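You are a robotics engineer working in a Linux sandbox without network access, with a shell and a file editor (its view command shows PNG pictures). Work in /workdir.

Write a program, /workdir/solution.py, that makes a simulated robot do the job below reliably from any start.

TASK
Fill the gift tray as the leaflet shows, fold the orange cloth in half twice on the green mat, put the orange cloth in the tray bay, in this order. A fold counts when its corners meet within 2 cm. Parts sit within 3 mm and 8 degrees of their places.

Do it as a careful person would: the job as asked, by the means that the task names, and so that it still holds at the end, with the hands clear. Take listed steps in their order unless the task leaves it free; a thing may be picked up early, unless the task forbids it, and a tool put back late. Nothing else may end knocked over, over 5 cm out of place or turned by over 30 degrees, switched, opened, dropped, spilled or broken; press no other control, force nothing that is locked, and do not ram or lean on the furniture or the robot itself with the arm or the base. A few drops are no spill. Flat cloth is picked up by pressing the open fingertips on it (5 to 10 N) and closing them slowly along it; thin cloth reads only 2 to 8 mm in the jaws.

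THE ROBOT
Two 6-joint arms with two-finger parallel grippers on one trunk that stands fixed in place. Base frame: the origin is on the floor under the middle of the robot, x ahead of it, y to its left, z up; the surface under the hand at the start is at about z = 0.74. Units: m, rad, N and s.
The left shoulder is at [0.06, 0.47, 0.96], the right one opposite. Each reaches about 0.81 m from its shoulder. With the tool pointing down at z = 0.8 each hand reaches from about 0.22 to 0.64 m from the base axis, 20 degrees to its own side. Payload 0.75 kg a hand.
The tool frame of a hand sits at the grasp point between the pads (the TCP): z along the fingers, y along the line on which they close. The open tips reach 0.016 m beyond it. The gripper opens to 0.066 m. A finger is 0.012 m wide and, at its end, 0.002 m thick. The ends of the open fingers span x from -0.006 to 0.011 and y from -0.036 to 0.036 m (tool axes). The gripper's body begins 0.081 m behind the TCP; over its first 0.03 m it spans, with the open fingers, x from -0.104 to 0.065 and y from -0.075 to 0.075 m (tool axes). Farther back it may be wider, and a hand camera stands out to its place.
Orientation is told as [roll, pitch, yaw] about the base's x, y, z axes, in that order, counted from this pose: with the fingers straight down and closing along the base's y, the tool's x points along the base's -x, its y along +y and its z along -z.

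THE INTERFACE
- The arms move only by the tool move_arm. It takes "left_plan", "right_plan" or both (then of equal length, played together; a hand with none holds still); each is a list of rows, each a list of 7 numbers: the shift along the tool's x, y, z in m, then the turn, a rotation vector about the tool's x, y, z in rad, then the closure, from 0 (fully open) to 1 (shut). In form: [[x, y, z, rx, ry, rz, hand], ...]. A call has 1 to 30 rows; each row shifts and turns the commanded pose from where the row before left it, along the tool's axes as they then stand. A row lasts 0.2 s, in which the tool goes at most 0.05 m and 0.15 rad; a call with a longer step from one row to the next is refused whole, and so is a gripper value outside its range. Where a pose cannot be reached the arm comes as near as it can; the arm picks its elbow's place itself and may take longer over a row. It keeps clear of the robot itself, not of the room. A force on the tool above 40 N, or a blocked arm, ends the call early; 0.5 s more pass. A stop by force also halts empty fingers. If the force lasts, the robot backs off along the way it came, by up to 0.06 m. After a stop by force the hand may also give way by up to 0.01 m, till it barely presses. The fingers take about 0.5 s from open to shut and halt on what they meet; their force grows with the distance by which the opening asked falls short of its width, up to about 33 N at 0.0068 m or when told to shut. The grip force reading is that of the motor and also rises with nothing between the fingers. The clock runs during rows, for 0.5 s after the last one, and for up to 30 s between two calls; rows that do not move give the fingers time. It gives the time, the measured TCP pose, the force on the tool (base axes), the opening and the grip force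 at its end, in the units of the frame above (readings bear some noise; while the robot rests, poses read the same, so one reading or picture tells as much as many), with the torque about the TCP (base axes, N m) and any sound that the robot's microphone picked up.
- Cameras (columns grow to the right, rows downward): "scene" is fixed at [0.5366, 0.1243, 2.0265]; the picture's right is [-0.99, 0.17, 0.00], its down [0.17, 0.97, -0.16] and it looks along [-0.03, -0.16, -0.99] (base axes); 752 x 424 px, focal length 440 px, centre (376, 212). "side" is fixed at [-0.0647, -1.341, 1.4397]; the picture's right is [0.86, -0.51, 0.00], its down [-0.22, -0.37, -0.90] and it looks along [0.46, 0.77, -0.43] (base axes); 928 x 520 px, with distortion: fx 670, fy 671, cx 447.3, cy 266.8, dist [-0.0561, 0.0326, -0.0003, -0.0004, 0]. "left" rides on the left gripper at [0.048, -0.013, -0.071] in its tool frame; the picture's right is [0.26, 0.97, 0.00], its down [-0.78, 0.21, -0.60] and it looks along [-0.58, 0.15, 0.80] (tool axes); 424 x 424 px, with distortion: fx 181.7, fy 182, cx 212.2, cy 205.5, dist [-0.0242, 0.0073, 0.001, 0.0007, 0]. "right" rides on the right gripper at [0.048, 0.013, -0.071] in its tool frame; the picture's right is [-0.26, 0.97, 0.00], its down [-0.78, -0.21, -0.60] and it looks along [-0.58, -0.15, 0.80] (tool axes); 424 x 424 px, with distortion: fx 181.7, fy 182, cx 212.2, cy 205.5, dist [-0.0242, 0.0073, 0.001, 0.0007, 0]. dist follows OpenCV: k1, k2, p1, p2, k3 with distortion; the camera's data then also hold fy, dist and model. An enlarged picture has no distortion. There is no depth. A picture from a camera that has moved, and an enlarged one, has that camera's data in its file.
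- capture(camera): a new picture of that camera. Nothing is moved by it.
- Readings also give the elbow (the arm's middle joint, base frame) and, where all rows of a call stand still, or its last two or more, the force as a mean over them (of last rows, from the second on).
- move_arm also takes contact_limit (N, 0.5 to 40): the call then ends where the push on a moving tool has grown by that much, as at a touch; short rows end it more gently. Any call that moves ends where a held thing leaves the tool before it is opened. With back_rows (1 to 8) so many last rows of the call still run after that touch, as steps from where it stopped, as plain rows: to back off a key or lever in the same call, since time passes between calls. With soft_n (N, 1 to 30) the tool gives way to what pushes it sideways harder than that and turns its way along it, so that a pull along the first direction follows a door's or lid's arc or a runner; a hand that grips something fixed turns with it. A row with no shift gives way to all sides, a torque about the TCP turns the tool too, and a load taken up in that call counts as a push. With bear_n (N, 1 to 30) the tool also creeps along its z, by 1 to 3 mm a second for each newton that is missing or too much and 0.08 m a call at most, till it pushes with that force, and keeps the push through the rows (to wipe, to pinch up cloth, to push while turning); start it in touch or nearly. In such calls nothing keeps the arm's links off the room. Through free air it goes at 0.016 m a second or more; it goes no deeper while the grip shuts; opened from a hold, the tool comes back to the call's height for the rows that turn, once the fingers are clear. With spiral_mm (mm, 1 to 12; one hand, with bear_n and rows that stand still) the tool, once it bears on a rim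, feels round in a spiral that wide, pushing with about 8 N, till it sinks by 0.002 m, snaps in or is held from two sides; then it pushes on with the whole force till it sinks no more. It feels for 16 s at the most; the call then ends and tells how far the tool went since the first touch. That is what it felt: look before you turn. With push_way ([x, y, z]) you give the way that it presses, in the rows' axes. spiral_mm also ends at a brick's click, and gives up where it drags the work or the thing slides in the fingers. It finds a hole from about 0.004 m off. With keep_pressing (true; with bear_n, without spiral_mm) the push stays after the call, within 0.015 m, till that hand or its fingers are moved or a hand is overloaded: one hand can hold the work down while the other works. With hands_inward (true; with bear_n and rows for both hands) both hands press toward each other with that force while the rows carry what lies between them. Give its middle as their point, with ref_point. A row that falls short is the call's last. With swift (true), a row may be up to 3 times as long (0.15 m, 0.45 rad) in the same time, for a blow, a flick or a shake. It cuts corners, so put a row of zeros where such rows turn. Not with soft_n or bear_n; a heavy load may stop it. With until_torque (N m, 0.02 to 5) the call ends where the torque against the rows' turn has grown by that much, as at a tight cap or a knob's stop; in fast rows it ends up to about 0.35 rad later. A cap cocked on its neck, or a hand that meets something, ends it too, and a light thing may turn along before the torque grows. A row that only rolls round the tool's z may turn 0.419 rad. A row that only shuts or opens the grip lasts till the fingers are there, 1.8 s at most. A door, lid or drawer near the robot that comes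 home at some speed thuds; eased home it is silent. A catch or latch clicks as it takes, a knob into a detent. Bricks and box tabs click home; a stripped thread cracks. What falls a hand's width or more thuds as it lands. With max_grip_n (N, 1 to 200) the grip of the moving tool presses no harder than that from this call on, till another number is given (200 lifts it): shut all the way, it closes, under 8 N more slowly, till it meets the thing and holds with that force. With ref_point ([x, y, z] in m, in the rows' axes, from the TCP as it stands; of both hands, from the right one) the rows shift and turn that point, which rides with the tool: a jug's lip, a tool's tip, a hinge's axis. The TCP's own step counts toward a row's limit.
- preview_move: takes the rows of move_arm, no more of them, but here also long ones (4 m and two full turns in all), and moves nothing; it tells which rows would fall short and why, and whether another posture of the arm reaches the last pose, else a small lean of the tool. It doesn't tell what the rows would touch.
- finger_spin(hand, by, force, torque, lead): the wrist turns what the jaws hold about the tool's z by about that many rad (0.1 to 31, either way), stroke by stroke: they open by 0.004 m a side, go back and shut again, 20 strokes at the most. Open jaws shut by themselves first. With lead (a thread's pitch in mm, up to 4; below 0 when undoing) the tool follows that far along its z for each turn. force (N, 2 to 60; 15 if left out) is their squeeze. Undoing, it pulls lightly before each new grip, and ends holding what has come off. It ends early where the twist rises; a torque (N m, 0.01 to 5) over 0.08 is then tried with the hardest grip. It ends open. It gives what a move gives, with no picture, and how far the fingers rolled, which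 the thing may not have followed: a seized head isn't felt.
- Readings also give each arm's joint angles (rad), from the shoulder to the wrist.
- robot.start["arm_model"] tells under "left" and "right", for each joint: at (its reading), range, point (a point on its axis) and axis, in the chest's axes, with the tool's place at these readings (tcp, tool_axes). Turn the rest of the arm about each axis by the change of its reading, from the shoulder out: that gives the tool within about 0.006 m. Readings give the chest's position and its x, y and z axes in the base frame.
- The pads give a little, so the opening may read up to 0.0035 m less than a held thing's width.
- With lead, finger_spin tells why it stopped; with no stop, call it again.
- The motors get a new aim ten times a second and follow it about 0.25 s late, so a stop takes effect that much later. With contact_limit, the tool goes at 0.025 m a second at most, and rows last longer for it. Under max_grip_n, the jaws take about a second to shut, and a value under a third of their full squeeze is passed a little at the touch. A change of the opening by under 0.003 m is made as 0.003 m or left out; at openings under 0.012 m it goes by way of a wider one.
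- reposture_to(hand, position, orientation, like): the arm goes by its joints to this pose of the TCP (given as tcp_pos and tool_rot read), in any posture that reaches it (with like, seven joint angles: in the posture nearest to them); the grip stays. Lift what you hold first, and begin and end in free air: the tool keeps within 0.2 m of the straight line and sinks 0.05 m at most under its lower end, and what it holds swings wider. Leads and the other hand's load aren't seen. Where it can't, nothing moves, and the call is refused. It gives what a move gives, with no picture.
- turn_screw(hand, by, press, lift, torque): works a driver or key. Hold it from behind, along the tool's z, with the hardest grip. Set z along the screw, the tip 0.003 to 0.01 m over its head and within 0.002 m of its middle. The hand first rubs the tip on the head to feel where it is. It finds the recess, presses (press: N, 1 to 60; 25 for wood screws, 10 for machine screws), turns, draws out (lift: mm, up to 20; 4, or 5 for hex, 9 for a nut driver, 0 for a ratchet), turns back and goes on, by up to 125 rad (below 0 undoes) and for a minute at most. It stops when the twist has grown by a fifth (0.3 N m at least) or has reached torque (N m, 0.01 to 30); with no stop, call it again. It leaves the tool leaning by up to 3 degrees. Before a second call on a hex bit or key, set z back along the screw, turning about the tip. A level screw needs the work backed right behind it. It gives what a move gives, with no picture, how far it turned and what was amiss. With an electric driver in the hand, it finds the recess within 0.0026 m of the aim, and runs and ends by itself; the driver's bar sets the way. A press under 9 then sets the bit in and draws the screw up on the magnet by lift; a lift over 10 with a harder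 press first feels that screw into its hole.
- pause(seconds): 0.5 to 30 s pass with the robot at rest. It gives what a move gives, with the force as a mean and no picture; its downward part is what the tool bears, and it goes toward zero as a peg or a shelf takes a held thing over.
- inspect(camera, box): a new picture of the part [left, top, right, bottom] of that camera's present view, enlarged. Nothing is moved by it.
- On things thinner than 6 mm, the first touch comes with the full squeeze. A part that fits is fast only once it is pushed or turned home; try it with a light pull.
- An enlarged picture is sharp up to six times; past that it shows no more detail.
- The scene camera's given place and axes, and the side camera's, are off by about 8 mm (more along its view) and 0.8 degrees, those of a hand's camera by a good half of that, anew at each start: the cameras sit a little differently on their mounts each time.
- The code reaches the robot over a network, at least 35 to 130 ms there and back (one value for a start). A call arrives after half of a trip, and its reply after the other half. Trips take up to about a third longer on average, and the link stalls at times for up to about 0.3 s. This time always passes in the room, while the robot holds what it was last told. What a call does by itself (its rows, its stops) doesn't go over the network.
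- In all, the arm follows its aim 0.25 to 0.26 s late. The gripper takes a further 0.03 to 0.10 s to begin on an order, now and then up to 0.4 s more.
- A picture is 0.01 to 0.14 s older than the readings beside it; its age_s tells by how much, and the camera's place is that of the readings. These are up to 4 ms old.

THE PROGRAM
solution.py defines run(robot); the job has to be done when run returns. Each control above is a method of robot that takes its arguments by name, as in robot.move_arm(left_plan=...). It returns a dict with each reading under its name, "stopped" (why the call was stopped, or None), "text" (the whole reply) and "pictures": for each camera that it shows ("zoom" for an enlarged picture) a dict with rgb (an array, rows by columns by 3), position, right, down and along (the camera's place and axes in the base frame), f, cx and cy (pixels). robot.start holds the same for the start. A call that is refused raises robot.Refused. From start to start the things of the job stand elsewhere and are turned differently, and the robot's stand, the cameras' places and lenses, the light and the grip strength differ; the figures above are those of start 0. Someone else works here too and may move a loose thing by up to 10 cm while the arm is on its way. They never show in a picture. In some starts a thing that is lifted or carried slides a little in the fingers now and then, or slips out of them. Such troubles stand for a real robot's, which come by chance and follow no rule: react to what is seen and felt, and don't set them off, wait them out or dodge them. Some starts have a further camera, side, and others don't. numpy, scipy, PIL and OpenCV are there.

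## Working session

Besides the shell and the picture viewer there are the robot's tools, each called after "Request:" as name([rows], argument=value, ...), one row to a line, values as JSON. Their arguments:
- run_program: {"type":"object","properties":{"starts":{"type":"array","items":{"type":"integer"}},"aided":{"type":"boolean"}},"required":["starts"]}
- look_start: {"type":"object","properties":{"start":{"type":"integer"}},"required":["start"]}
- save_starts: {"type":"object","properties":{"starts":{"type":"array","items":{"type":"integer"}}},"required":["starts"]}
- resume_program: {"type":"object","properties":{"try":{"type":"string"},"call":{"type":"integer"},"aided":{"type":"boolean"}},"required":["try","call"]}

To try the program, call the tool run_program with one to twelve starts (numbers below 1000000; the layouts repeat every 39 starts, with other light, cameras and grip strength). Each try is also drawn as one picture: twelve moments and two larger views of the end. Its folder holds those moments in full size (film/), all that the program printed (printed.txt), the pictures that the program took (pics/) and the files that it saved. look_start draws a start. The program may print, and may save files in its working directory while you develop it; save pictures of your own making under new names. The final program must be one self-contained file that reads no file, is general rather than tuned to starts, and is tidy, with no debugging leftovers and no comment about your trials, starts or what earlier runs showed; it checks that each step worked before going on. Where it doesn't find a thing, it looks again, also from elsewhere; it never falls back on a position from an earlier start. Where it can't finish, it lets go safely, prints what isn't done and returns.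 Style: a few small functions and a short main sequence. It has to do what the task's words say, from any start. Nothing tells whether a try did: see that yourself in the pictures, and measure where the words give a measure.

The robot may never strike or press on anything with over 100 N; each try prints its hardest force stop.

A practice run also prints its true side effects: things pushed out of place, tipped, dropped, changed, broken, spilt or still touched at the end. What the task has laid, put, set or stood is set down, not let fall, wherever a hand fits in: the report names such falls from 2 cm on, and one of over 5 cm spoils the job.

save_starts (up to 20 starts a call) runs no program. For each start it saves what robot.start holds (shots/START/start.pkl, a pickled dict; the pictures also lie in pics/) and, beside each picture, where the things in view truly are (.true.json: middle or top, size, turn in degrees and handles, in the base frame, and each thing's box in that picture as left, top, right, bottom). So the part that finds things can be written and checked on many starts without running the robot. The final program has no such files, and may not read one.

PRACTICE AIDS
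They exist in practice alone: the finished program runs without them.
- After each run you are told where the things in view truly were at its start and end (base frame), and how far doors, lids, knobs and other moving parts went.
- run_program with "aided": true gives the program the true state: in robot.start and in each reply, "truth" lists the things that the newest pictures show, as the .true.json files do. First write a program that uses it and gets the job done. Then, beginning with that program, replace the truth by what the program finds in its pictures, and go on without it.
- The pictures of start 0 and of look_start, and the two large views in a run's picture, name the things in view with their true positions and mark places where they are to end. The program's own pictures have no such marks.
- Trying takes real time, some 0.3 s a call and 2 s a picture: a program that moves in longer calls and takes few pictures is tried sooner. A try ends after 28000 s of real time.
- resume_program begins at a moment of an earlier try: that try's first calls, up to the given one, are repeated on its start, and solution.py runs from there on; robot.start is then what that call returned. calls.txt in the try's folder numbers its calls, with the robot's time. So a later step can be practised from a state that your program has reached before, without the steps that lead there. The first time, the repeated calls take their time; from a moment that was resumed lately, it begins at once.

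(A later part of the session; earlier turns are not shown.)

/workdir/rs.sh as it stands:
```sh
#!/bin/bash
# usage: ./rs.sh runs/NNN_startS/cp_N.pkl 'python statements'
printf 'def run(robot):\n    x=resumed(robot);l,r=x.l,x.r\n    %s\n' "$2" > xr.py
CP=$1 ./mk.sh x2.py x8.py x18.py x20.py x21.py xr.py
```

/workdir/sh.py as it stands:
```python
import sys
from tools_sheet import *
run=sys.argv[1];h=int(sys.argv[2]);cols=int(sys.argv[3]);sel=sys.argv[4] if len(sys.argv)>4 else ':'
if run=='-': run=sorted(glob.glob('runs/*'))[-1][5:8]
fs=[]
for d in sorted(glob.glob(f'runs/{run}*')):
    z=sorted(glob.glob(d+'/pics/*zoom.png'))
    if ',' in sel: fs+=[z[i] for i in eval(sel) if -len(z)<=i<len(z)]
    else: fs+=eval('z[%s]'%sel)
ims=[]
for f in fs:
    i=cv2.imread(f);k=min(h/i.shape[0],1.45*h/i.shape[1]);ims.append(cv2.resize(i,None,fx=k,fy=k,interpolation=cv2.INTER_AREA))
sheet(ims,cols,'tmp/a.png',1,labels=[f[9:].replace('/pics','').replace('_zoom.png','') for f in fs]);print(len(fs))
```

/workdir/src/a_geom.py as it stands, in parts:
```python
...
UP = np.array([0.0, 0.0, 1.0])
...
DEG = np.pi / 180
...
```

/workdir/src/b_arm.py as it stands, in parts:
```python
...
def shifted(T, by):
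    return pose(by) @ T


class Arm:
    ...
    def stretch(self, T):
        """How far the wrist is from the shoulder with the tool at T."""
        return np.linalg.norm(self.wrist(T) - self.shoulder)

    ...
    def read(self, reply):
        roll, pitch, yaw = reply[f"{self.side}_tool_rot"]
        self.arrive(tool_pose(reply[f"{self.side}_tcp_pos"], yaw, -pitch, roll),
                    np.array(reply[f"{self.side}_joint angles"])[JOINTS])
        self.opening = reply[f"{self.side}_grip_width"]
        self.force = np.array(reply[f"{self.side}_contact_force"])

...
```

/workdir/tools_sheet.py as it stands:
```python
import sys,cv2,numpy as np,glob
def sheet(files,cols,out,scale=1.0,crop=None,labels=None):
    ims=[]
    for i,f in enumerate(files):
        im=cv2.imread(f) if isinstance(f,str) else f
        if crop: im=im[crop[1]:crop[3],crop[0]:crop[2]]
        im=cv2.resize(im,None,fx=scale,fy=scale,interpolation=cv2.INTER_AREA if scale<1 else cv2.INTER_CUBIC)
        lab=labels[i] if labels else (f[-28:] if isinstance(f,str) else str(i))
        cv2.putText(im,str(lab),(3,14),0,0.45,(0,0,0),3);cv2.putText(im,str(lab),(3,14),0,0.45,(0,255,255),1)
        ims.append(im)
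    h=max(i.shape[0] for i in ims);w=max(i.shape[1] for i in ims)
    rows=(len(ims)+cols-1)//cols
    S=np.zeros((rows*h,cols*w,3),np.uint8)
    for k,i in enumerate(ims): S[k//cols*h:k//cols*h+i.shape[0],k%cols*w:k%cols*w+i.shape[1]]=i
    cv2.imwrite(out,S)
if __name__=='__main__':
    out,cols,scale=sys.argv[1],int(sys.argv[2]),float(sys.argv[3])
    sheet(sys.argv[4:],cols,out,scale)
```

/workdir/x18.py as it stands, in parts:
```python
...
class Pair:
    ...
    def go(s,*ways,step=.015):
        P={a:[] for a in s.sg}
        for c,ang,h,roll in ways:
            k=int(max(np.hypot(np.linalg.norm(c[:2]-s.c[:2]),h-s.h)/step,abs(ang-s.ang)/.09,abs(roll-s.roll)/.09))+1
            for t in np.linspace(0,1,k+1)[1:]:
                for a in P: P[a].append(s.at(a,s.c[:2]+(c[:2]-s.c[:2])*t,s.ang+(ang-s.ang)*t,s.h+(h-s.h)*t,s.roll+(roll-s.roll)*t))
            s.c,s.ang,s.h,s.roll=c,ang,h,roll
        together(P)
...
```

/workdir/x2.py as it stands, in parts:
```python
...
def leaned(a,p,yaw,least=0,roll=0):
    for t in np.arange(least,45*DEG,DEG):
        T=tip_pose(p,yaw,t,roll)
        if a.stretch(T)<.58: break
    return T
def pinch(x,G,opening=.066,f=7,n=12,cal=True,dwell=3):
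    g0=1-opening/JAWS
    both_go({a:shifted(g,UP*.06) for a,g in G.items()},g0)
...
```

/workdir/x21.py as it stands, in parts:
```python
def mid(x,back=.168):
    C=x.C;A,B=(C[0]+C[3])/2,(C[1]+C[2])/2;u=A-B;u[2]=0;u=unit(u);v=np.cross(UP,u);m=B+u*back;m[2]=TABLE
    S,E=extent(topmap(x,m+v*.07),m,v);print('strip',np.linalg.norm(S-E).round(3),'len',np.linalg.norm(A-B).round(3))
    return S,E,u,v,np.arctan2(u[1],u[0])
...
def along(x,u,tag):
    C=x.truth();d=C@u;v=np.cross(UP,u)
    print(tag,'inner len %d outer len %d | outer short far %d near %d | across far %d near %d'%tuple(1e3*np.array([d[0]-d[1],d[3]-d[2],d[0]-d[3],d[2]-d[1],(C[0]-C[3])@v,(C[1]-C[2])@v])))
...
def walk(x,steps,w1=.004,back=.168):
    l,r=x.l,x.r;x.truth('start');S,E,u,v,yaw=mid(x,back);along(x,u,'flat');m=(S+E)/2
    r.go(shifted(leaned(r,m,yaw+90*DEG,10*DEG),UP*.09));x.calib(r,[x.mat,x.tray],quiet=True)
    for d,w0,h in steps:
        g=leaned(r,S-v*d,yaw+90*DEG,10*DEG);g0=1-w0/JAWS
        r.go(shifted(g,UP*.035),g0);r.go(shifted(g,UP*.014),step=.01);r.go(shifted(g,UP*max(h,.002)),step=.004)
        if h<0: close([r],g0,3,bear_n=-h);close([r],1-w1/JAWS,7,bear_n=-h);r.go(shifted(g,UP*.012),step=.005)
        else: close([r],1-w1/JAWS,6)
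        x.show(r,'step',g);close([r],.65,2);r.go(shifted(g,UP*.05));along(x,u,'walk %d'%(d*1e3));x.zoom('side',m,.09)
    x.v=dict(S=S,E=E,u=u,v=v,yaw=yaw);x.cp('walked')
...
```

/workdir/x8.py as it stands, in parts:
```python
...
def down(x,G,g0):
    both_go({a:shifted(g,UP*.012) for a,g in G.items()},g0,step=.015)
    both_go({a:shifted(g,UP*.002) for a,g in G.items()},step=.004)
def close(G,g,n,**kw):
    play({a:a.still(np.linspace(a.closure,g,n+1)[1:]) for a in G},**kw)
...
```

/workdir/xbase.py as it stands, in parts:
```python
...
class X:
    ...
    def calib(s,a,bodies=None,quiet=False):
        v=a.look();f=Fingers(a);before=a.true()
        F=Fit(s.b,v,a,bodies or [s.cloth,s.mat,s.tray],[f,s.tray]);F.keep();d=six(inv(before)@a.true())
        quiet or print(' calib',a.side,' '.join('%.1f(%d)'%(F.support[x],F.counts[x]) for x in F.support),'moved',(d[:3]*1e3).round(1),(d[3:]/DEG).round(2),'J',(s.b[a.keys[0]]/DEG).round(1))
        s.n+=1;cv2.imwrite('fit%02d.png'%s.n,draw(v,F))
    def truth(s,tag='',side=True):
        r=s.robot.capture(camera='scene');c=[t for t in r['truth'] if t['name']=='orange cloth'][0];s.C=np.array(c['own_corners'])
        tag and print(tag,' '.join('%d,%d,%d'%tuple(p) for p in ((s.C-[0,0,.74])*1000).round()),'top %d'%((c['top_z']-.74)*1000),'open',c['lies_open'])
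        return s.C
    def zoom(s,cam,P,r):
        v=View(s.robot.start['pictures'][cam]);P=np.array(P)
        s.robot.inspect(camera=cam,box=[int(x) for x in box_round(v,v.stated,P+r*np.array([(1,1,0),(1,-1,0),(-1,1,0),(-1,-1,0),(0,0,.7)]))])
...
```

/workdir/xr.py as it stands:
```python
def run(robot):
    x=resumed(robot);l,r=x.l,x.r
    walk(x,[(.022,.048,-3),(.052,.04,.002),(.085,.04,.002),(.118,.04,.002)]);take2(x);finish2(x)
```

View /workdir/tmp/a.png

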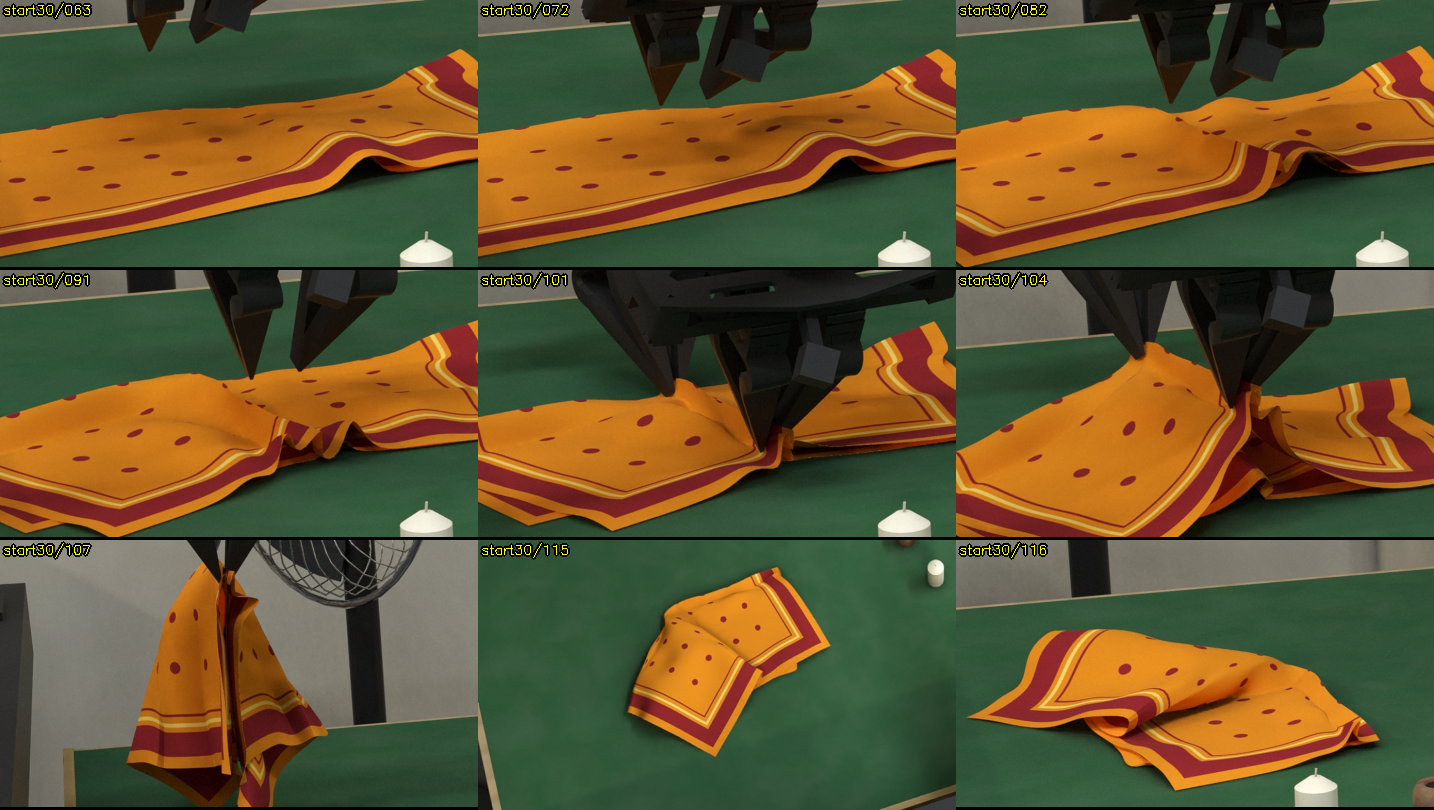

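```bash
cd /workdir && python3 - <<'EOF'
s=open('x21.py').read()
s=s.replace("    l,r=x.l,x.r;x.truth('start');S,E,u,v,yaw=mid(x,back);along(x,u,'flat');m=(S+E)/2\n    r.go(shifted(leaned(r,m,yaw+90*DEG,10*DEG),UP*.09))","    r=x.l;x.truth('start');S,E,u,v,yaw=mid(x,back);along(x,u,'flat');m=(S+E)/2\n    r.go(shifted(leaned(r,m,yaw-90*DEG,10*DEG),UP*.09))").replace("g=leaned(r,S-v*d,yaw+90*DEG,10*DEG)","g=leaned(r,S-v*d,yaw-90*DEG,10*DEG)")
open('x21.py','w').write(s)
EOF
./rs.sh runs/031_start30/cp_35.pkl 'walk(x,[(.022,.048,-3),(.052,.04,.002),(.085,.04,.002),(.118,.04,.002)]);take2(x);finish2(x)'
```

```text
(no output)
```

Request:
resume_program(try="031_start30", call=35, aided=true)

```text
start 30: the program ran to its end; ended at 150 s after 61 calls; force stops 0; side effects: none; picture: runs/035_start30/film.png
truly, at the start (base frame, m): incense stand middle [0.526, -0.207, 0.757], turned -169.0 degrees; blue powder jar middle [0.605, -0.418, 0.765], turned 145.0 degrees; brass bell middle [0.572, -0.301, 0.779], turned 139.0 degrees; green powder jar middle [0.358, -0.265, 0.765], turned -14.0 degrees; brass candlestick middle [0.279, -0.298, 0.763], turned -128.0 degrees; white candle middle [0.461, -0.225, 0.765], turned -2.0 degrees; stubby incense stick middle [0.427, -0.302, 0.758], turned 3.0 degrees; orange cloth middle [0.439, 0.009, 0.742], its own corners [[0.257, 0.16, 0.74], [0.282, -0.168, 0.74], [0.621, -0.144, 0.74], [0.596, 0.185, 0.74]], 100% lying open; green mat top [0.547, -0.18, 0.74], turned -90.0 degrees; tray bay top [0.365, -0.485, 0.745], turned -90.0 degrees; red-lined gift tray middle [0.396, -0.485, 0.752], turned -90.0 degrees; leaflet middle [0.768, -0.468, 0.873], turned -82.0 degrees
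truly, at the end (base frame, m): incense stand middle [0.526, -0.207, 0.757], turned -169.0 degrees; blue powder jar middle [0.605, -0.418, 0.765], turned 145.0 degrees; brass bell middle [0.572, -0.301, 0.779], turned 139.0 degrees; green powder jar middle [0.358, -0.265, 0.765], turned -14.0 degrees; brass candlestick middle [0.279, -0.298, 0.763], turned -128.0 degrees; white candle middle [0.461, -0.225, 0.765], turned -2.0 degrees; stubby incense stick middle [0.427, -0.302, 0.758], turned 3.0 degrees; orange cloth middle [0.484, 0.047, 0.746], its own corners [[0.426, -0.035, 0.743], [0.406, -0.022, 0.745], [0.404, -0.032, 0.744], [0.451, -0.029, 0.741]], 18% lying open; green mat top [0.547, -0.18, 0.74], turned -90.0 degrees; tray bay top [0.365, -0.485, 0.745], turned -90.0 degrees; floor fan vanes middle [0.447, 0.684, 0.99], turned to 0.0 degrees (shut 0.0, open 180.0); red-lined gift tray middle [0.396, -0.485, 0.752], turned -90.0 degrees
truly, parts that move: floor fan vanes turns from 0 (shut) to 180 (open) degrees: 0 at the start, 0 to 0 on the way, 0 at the end
start 613,51,0 295,-27,0 293,-37,0 613,54,0 top 19 open 0.45
strip 0.149 len 0.33
flat inner len 327 outer len 332 | outer short far 0 near -4 | across far -2 near 9
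step l t=80 miss [-2.6  4.4  2. ] [ 0.4  1.1 -0.3] Fz -6.4 w 0.0039 0.0 
walk 22 inner len 311 outer len 315 | outer short far 0 near -4 | across far -4 near 8
step l t=89 miss [1.6 1.2 1.7] [ 0.  -0.4 -0.3] Fz 5.4 w 0.0033 1.7 
walk 52 inner len 300 outer len 298 | outer short far 4 near -2 | across far -3 near 9
step l t=99 miss [ 0.3 -0.3  1.9] [-0.2 -0.1  0.6] Fz 5.5 w 0.0045 0.0 
walk 85 inner len 269 outer len 265 | outer short far 8 near -4 | across far 0 near 11
step l t=109 miss [ 0.3 -2.5  2. ] [-0.  -0.4 -0.8] Fz 2.4 w 0.0045 0.0 
walk 118 inner len 255 outer len 237 | outer short far 18 near 0 | across far 2 near 14
checkpoint walked 74
light l t=128 miss [ 3.4 -4.6  4.2] [-0.5 -0.5  0.5] Fz 3.5 w 0.0018 33.1 
light r t=128 miss [0.2 1.4 1.8] [ 0.2 -0.2 -0.1] Fz 4.5 w 0.0021 33.1 
taken inner len 220 outer len 193 | outer short far 25 near 2 | across far 1 near 18
lifted inner len 193 outer len 166 | outer short far 23 near 4 | across far 1 near 15
hung z [ 96.  77.  80. 124.] 1.8 2.1
checkpoint hung2 88
fold2 426,-35,3 406,-22,5 404,-32,3 451,-29,1 top 39 open 0.18
FOLD2 (20,-13,-2) (45,-7,-4) (-2,-10,-2) max 47
checkpoint fold2 96
```

```bash
cd /workdir && python3 sh.py - 330 3 "-9:"
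```

```text
9
```

View /workdir/tmp/a.png

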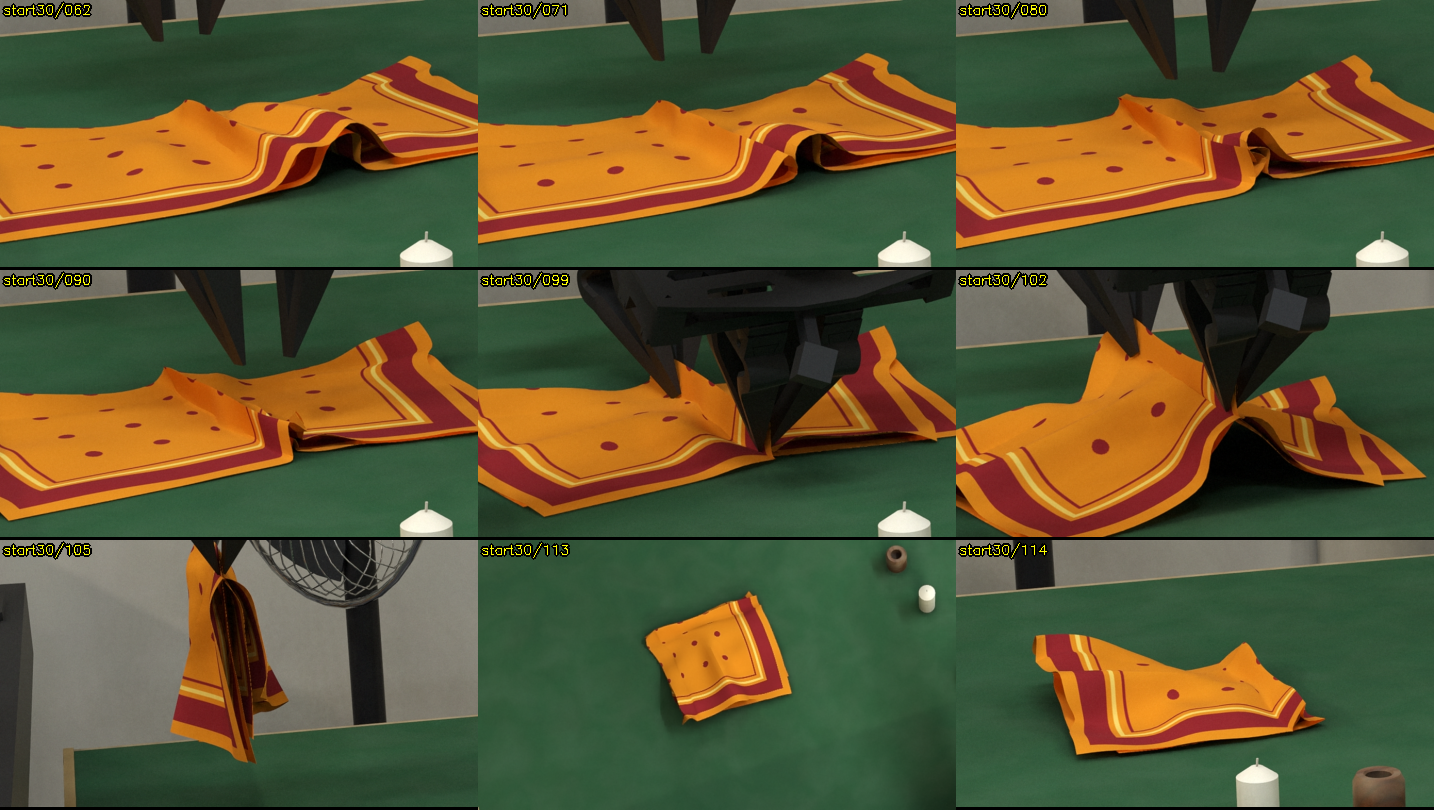

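```bash
cd /workdir && ./rs.sh runs/031_start30/cp_35.pkl 'walk(x,[(.022,.048,-3),(.052,.04,.002),(.085,.036,.002)]);take2(x,.022,.005,.02,.032);finish2(x)'
```

```text
(no output)
```

Request:
resume_program(try="031_start30", call=35, aided=true)

```text
start 30: the program ran to its end; ended at 131 s after 42 calls; force stops 0; side effects: gift cloth is still touched; picture: runs/036_start30/film.png
truly, at the start (base frame, m): incense stand middle [0.526, -0.207, 0.757], turned -169.0 degrees; blue powder jar middle [0.605, -0.418, 0.765], turned 145.0 degrees; brass bell middle [0.572, -0.301, 0.779], turned 139.0 degrees; green powder jar middle [0.358, -0.265, 0.765], turned -14.0 degrees; brass candlestick middle [0.279, -0.298, 0.763], turned -128.0 degrees; white candle middle [0.461, -0.225, 0.765], turned -2.0 degrees; stubby incense stick middle [0.427, -0.302, 0.758], turned 3.0 degrees; orange cloth middle [0.439, 0.009, 0.742], its own corners [[0.257, 0.16, 0.74], [0.282, -0.168, 0.74], [0.621, -0.144, 0.74], [0.596, 0.185, 0.74]], 100% lying open; green mat top [0.547, -0.18, 0.74], turned -90.0 degrees; tray bay top [0.365, -0.485, 0.745], turned -90.0 degrees; red-lined gift tray middle [0.396, -0.485, 0.752], turned -90.0 degrees; leaflet middle [0.768, -0.468, 0.873], turned -82.0 degrees
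truly, at the end (base frame, m): incense stand middle [0.526, -0.207, 0.757], turned -169.0 degrees; blue powder jar middle [0.605, -0.418, 0.765], turned 145.0 degrees; brass bell middle [0.572, -0.301, 0.779], turned 139.0 degrees; green powder jar middle [0.358, -0.265, 0.765], turned -14.0 degrees; brass candlestick middle [0.279, -0.298, 0.763], turned -128.0 degrees; white candle middle [0.461, -0.225, 0.765], turned -2.0 degrees; stubby incense stick middle [0.427, -0.302, 0.758], turned 3.0 degrees; orange cloth middle [0.427, 0.09, 0.756], its own corners [[0.575, 0.056, 0.74], [0.325, -0.015, 0.74], [0.338, -0.033, 0.74], [0.562, 0.055, 0.741]], 34% lying open; green mat top [0.547, -0.18, 0.74], turned -90.0 degrees; tray bay top [0.365, -0.485, 0.745], turned -90.0 degrees
truly, parts that move: floor fan vanes turns from 0 (shut) to 180 (open) degrees: 0 at the start, 0 to 0 on the way, 0 at the end
start 613,51,0 295,-27,0 293,-37,0 613,54,0 top 19 open 0.45
strip 0.149 len 0.33
flat inner len 327 outer len 332 | outer short far 0 near -4 | across far -2 near 9
step l t=80 miss [-3.9  4.   1.9] [ 0.6  1.1 -0.1] Fz -5.2 w 0.0036 0.0 
walk 22 inner len 310 outer len 312 | outer short far 2 near -5 | across far -4 near 7
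step l t=95 miss [-1.5 -1.1  2.2] [ 0.3 -0.4  0.3] Fz 3.4 w 0.0033 0.5 
walk 52 inner len 304 outer len 302 | outer short far 7 near -5 | across far -2 near 7
step l t=103 miss [0.6 1.  1.6] [-0.2  0.1  0.4] Fz 6.6 w 0.0036 0.0 
walk 85 inner len 281 outer len 257 | outer short far 13 near 10 | across far -1 near 20
checkpoint walked 66
light l t=129 miss [1.9 0.8 3.8] [-0.3 -0.1 -0.3] Fz 3.8 w 0.0018 33.0 
light r t=129 miss [ 0.5 -0.5  2.9] [ 0.2 -0.5  0.3] Fz 2.8 w 0.0018 0.1 
taken inner len 274 outer len 252 | outer short far 13 near 7 | across far -2 near 21
lifted inner len 260 outer len 240 | outer short far 14 near 6 | across far -1 near 21
EMPTY
```

```bash
cd /workdir && python3 sh.py - 330 3 "-6:"
```

```text
6
```

View /workdir/tmp/a.png

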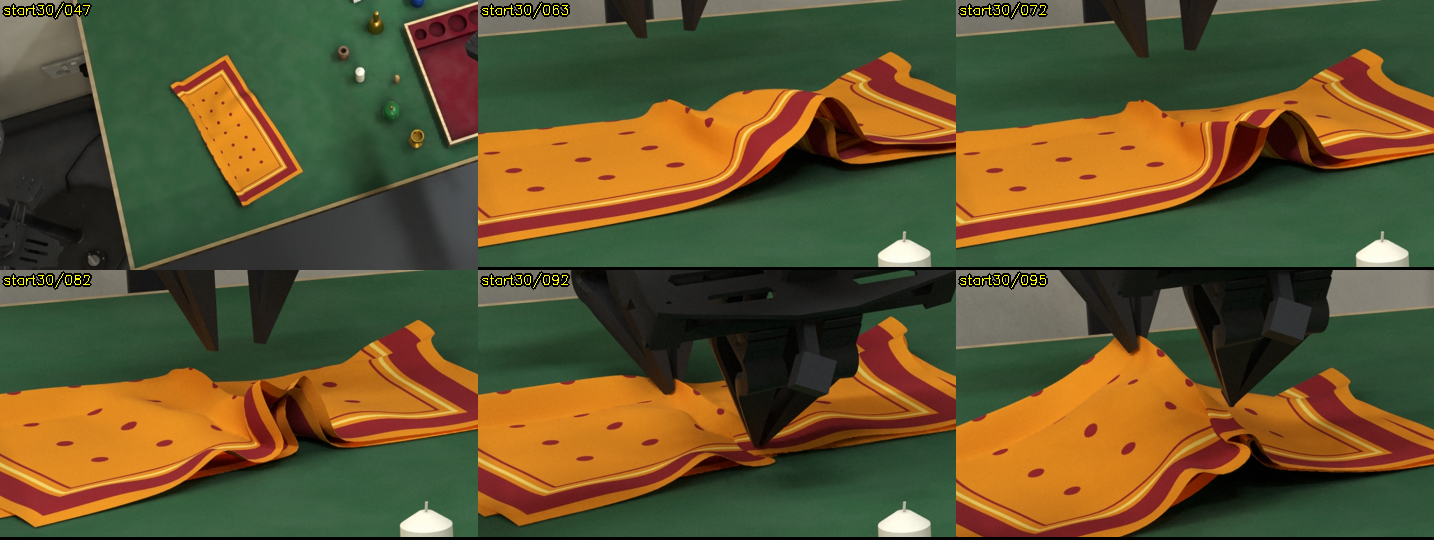

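```bash
cd /workdir && cat >> x21.py <<'EOF'
def iron(x):
    l,r=x.l,x.r;x.truth('start');S,E,u,v,yaw=mid(x);along(x,u,'flat');m=(S+E)/2
    r.go(shifted(leaned(r,m,yaw+90*DEG,10*DEG),UP*.09));x.calib(r,[x.mat,x.tray],quiet=True)
    for d,t in ((.02,1),(.02,25),(.065,1)):
        g=leaned(r,E+v*d+u*.046,yaw+90*DEG,10*DEG)
        r.go(shifted(g,UP*.05),.85);down(x,{r:g},.85);close([r],.85,3,bear_n=4);close([r],.05,10,bear_n=4);x.robot.pause(seconds=t);along(x,u,'spread');x.zoom('side',m+u*.04,.1)
        r.go(shifted(g,UP*.09));x.truth('free');along(x,u,'free');x.zoom('side',m+u*.04,.1)
EOF
./rs.sh runs/031_start30/cp_35.pkl 'iron(x)'
```

```text
(no output)
```

Request:
resume_program(try="031_start30", call=35, aided=true)

```text
start 30: the program ran to its end; ended at 131 s after 41 calls; force stops 0; side effects: none; picture: runs/037_start30/film.png
truly, at the start (base frame, m): incense stand middle [0.526, -0.207, 0.757], turned -169.0 degrees; blue powder jar middle [0.605, -0.418, 0.765], turned 145.0 degrees; brass bell middle [0.572, -0.301, 0.779], turned 139.0 degrees; green powder jar middle [0.358, -0.265, 0.765], turned -14.0 degrees; brass candlestick middle [0.279, -0.298, 0.763], turned -128.0 degrees; white candle middle [0.461, -0.225, 0.765], turned -2.0 degrees; stubby incense stick middle [0.427, -0.302, 0.758], turned 3.0 degrees; orange cloth middle [0.439, 0.009, 0.742], its own corners [[0.257, 0.16, 0.74], [0.282, -0.168, 0.74], [0.621, -0.144, 0.74], [0.596, 0.185, 0.74]], 100% lying open; green mat top [0.547, -0.18, 0.74], turned -90.0 degrees; tray bay top [0.365, -0.485, 0.745], turned -90.0 degrees; red-lined gift tray middle [0.396, -0.485, 0.752], turned -90.0 degrees; leaflet middle [0.768, -0.468, 0.873], turned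 -82.0 degrees
truly, at the end (base frame, m): incense stand middle [0.526, -0.207, 0.757], turned -169.0 degrees; blue powder jar middle [0.605, -0.418, 0.765], turned 145.0 degrees; brass bell middle [0.572, -0.301, 0.779], turned 139.0 degrees; green powder jar middle [0.358, -0.265, 0.765], turned -14.0 degrees; brass candlestick middle [0.279, -0.298, 0.763], turned -128.0 degrees; white candle middle [0.461, -0.225, 0.765], turned -2.0 degrees; stubby incense stick middle [0.427, -0.302, 0.758], turned 3.0 degrees; orange cloth middle [0.435, 0.085, 0.742], its own corners [[0.613, 0.051, 0.74], [0.295, -0.027, 0.74], [0.293, -0.037, 0.74], [0.613, 0.054, 0.74]], 45% lying open; green mat top [0.547, -0.18, 0.74], turned -90.0 degrees; tray bay top [0.365, -0.485, 0.745], turned -90.0 degrees; floor fan vanes middle [0.447, 0.684, 0.99], turned to 0.0 degrees (shut 0.0, open 180.0)
truly, parts that move: floor fan vanes turns from 0 (shut) to 180 (open) degrees: 0 at the start, 0 to 0 on the way, 0 at the end
start 613,51,0 295,-27,0 293,-37,0 613,54,0 top 19 open 0.45
strip 0.149 len 0.33
flat inner len 327 outer len 332 | outer short far 0 near -4 | across far -2 near 9
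spread inner len 327 outer len 332 | outer short far 0 near -4 | across far -2 near 9
free 613,51,0 295,-27,0 293,-37,0 613,54,0 top 19 open 0.45
free inner len 327 outer len 332 | outer short far 0 near -4 | across far -2 near 9
spread inner len 327 outer len 332 | outer short far 0 near -4 | across far -2 near 9
free 613,51,0 295,-27,0 293,-37,0 613,54,0 top 19 open 0.45
free inner len 327 outer len 332 | outer short far 0 near -4 | across far -2 near 9
spread inner len 327 outer len 332 | outer short far 0 near -4 | across far -2 near 9
free 613,51,0 295,-27,0 293,-37,0 613,54,0 top 19 open 0.45
free inner len 327 outer len 332 | outer short far 0 near -4 | across far -2 near 9
```

```bash
cd /workdir && python3 sh.py - 330 3 "-6:"
```

```text
6
```

View /workdir/tmp/a.png

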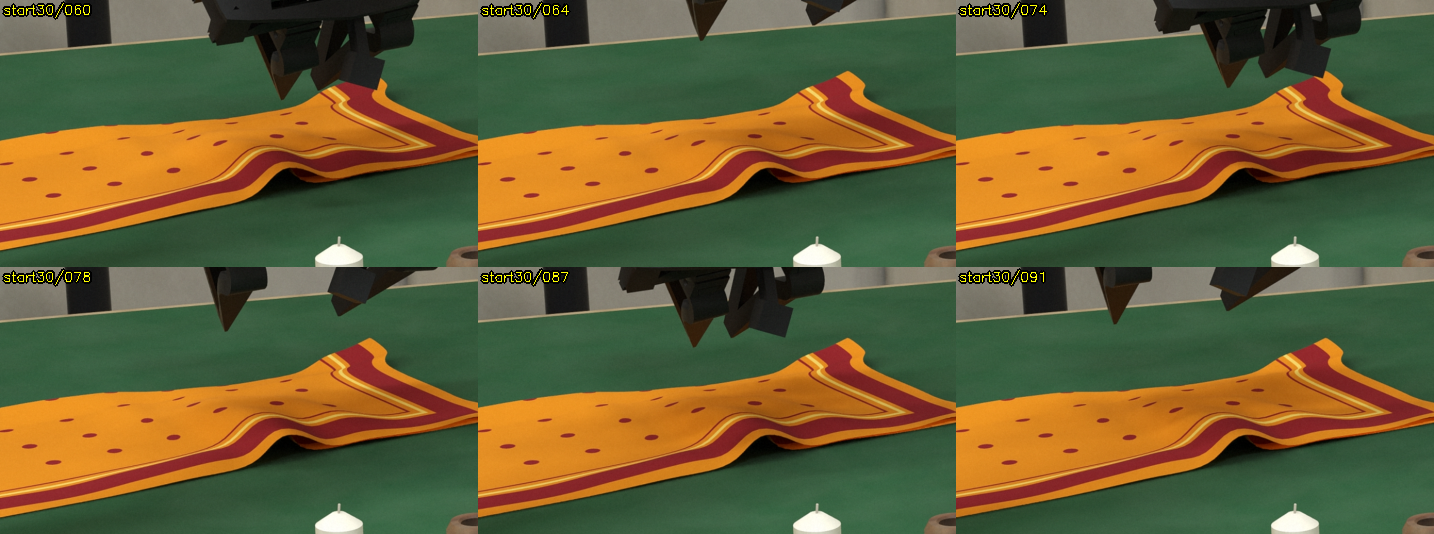

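```bash
cd /workdir && python3 - <<'EOF'
s=open('x21.py').read()
i=s.index('def iron');s=s[:i]+s[i:].replace("l,r=x.l,x.r;","r=x.l;").replace("yaw+90*DEG","yaw-90*DEG")
open('x21.py','w').write(s)
s=open('x2.py').read()
s=s.replace("        if a.stretch(T)<.58: break\n    return T\ndef pinch","        if a.stretch(T)<.58: break\n    else: print('UNREACHABLE',a.side,np.round(p,2))\n    return T\ndef pinch")
open('x2.py','w').write(s)
EOF
./rs.sh runs/031_start30/cp_35.pkl 'iron(x)'
```

```text
(no output)
```

Request:
resume_program(try="031_start30", call=35, aided=true)

```text
start 30: the program ran to its end; ended at 129 s after 41 calls; force stops 0; side effects: none; picture: runs/038_start30/film.png
truly, at the start (base frame, m): incense stand middle [0.526, -0.207, 0.757], turned -169.0 degrees; blue powder jar middle [0.605, -0.418, 0.765], turned 145.0 degrees; brass bell middle [0.572, -0.301, 0.779], turned 139.0 degrees; green powder jar middle [0.358, -0.265, 0.765], turned -14.0 degrees; brass candlestick middle [0.279, -0.298, 0.763], turned -128.0 degrees; white candle middle [0.461, -0.225, 0.765], turned -2.0 degrees; stubby incense stick middle [0.427, -0.302, 0.758], turned 3.0 degrees; orange cloth middle [0.439, 0.009, 0.742], its own corners [[0.257, 0.16, 0.74], [0.282, -0.168, 0.74], [0.621, -0.144, 0.74], [0.596, 0.185, 0.74]], 100% lying open; green mat top [0.547, -0.18, 0.74], turned -90.0 degrees; tray bay top [0.365, -0.485, 0.745], turned -90.0 degrees; red-lined gift tray middle [0.396, -0.485, 0.752], turned -90.0 degrees; leaflet middle [0.768, -0.468, 0.873], turned -82.0 degrees
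truly, at the end (base frame, m): incense stand middle [0.526, -0.207, 0.757], turned -169.0 degrees; blue powder jar middle [0.605, -0.418, 0.765], turned 145.0 degrees; brass bell middle [0.572, -0.301, 0.779], turned 139.0 degrees; green powder jar middle [0.358, -0.265, 0.765], turned -14.0 degrees; brass candlestick middle [0.279, -0.298, 0.763], turned -128.0 degrees; white candle middle [0.461, -0.225, 0.765], turned -2.0 degrees; stubby incense stick middle [0.427, -0.302, 0.758], turned 3.0 degrees; orange cloth middle [0.436, 0.074, 0.742], its own corners [[0.616, 0.041, 0.74], [0.295, -0.036, 0.74], [0.294, -0.048, 0.74], [0.61, 0.04, 0.741]], 44% lying open; green mat top [0.547, -0.18, 0.74], turned -90.0 degrees; tray bay top [0.365, -0.485, 0.745], turned -90.0 degrees; red-lined gift tray middle [0.396, -0.485, 0.752], turned -90.0 degrees
truly, parts that move: floor fan vanes turns from 0 (shut) to 180 (open) degrees: 0 at the start, 0 to 0 on the way, 0 at the end
start 613,51,0 295,-27,0 293,-37,0 613,54,0 top 19 open 0.45
strip 0.149 len 0.33
flat inner len 327 outer len 332 | outer short far 0 near -4 | across far -2 near 9
spread inner len 330 outer len 330 | outer short far 3 near -3 | across far -1 near 9
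free 614,51,0 292,-26,0 291,-36,0 610,50,1 top 18 open 0.45
free inner len 330 outer len 330 | outer short far 4 near -3 | across far 0 near 9
spread inner len 332 outer len 330 | outer short far 3 near -1 | across far -1 near 14
free 630,50,0 306,-28,0 307,-41,0 626,50,1 top 19 open 0.45
free inner len 333 outer len 331 | outer short far 3 near -2 | across far -1 near 12
spread inner len 330 outer len 328 | outer short far 6 near -4 | across far 0 near 12
free 616,41,0 295,-36,0 294,-48,0 610,40,1 top 18 open 0.44
free inner len 330 outer len 327 | outer short far 6 near -4 | across far 0 near 11
```

```bash
cd /workdir && python3 sh.py - 330 3 "-6:"
```

```text
6
```

View /workdir/tmp/a.png

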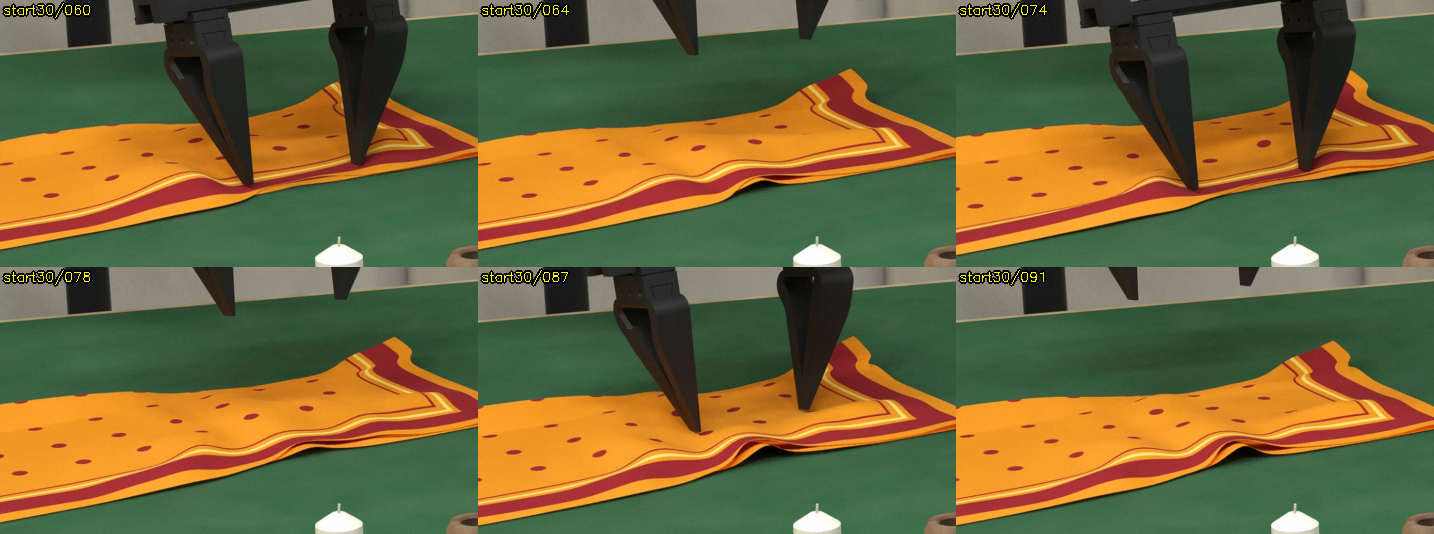

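```bash
cd /workdir && ls runs/031_start30/pics | grep zoom.png | head -8 | tr '\n' ' '; python3 sh.py 031 330 4 "(1,2)"
```

```text
020_zoom.png 033_zoom.png 042_zoom.png 043_zoom.png 044_zoom.png 059_zoom.png 060_zoom.png 061_zoom.png 8
```

View /workdir/tmp/a.png

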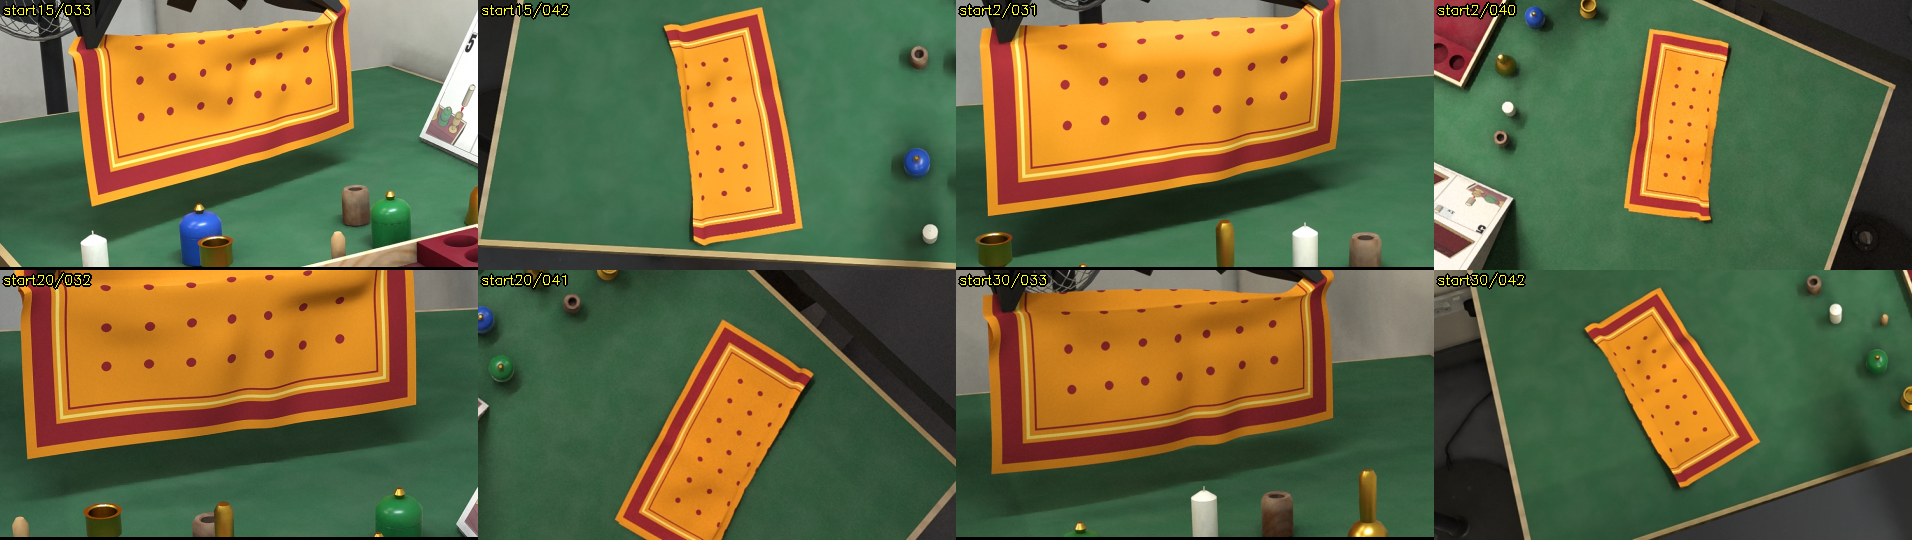

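```bash
cd /workdir && python3 sh.py 032 520 2 "(2,3)"
```

```text
2
```

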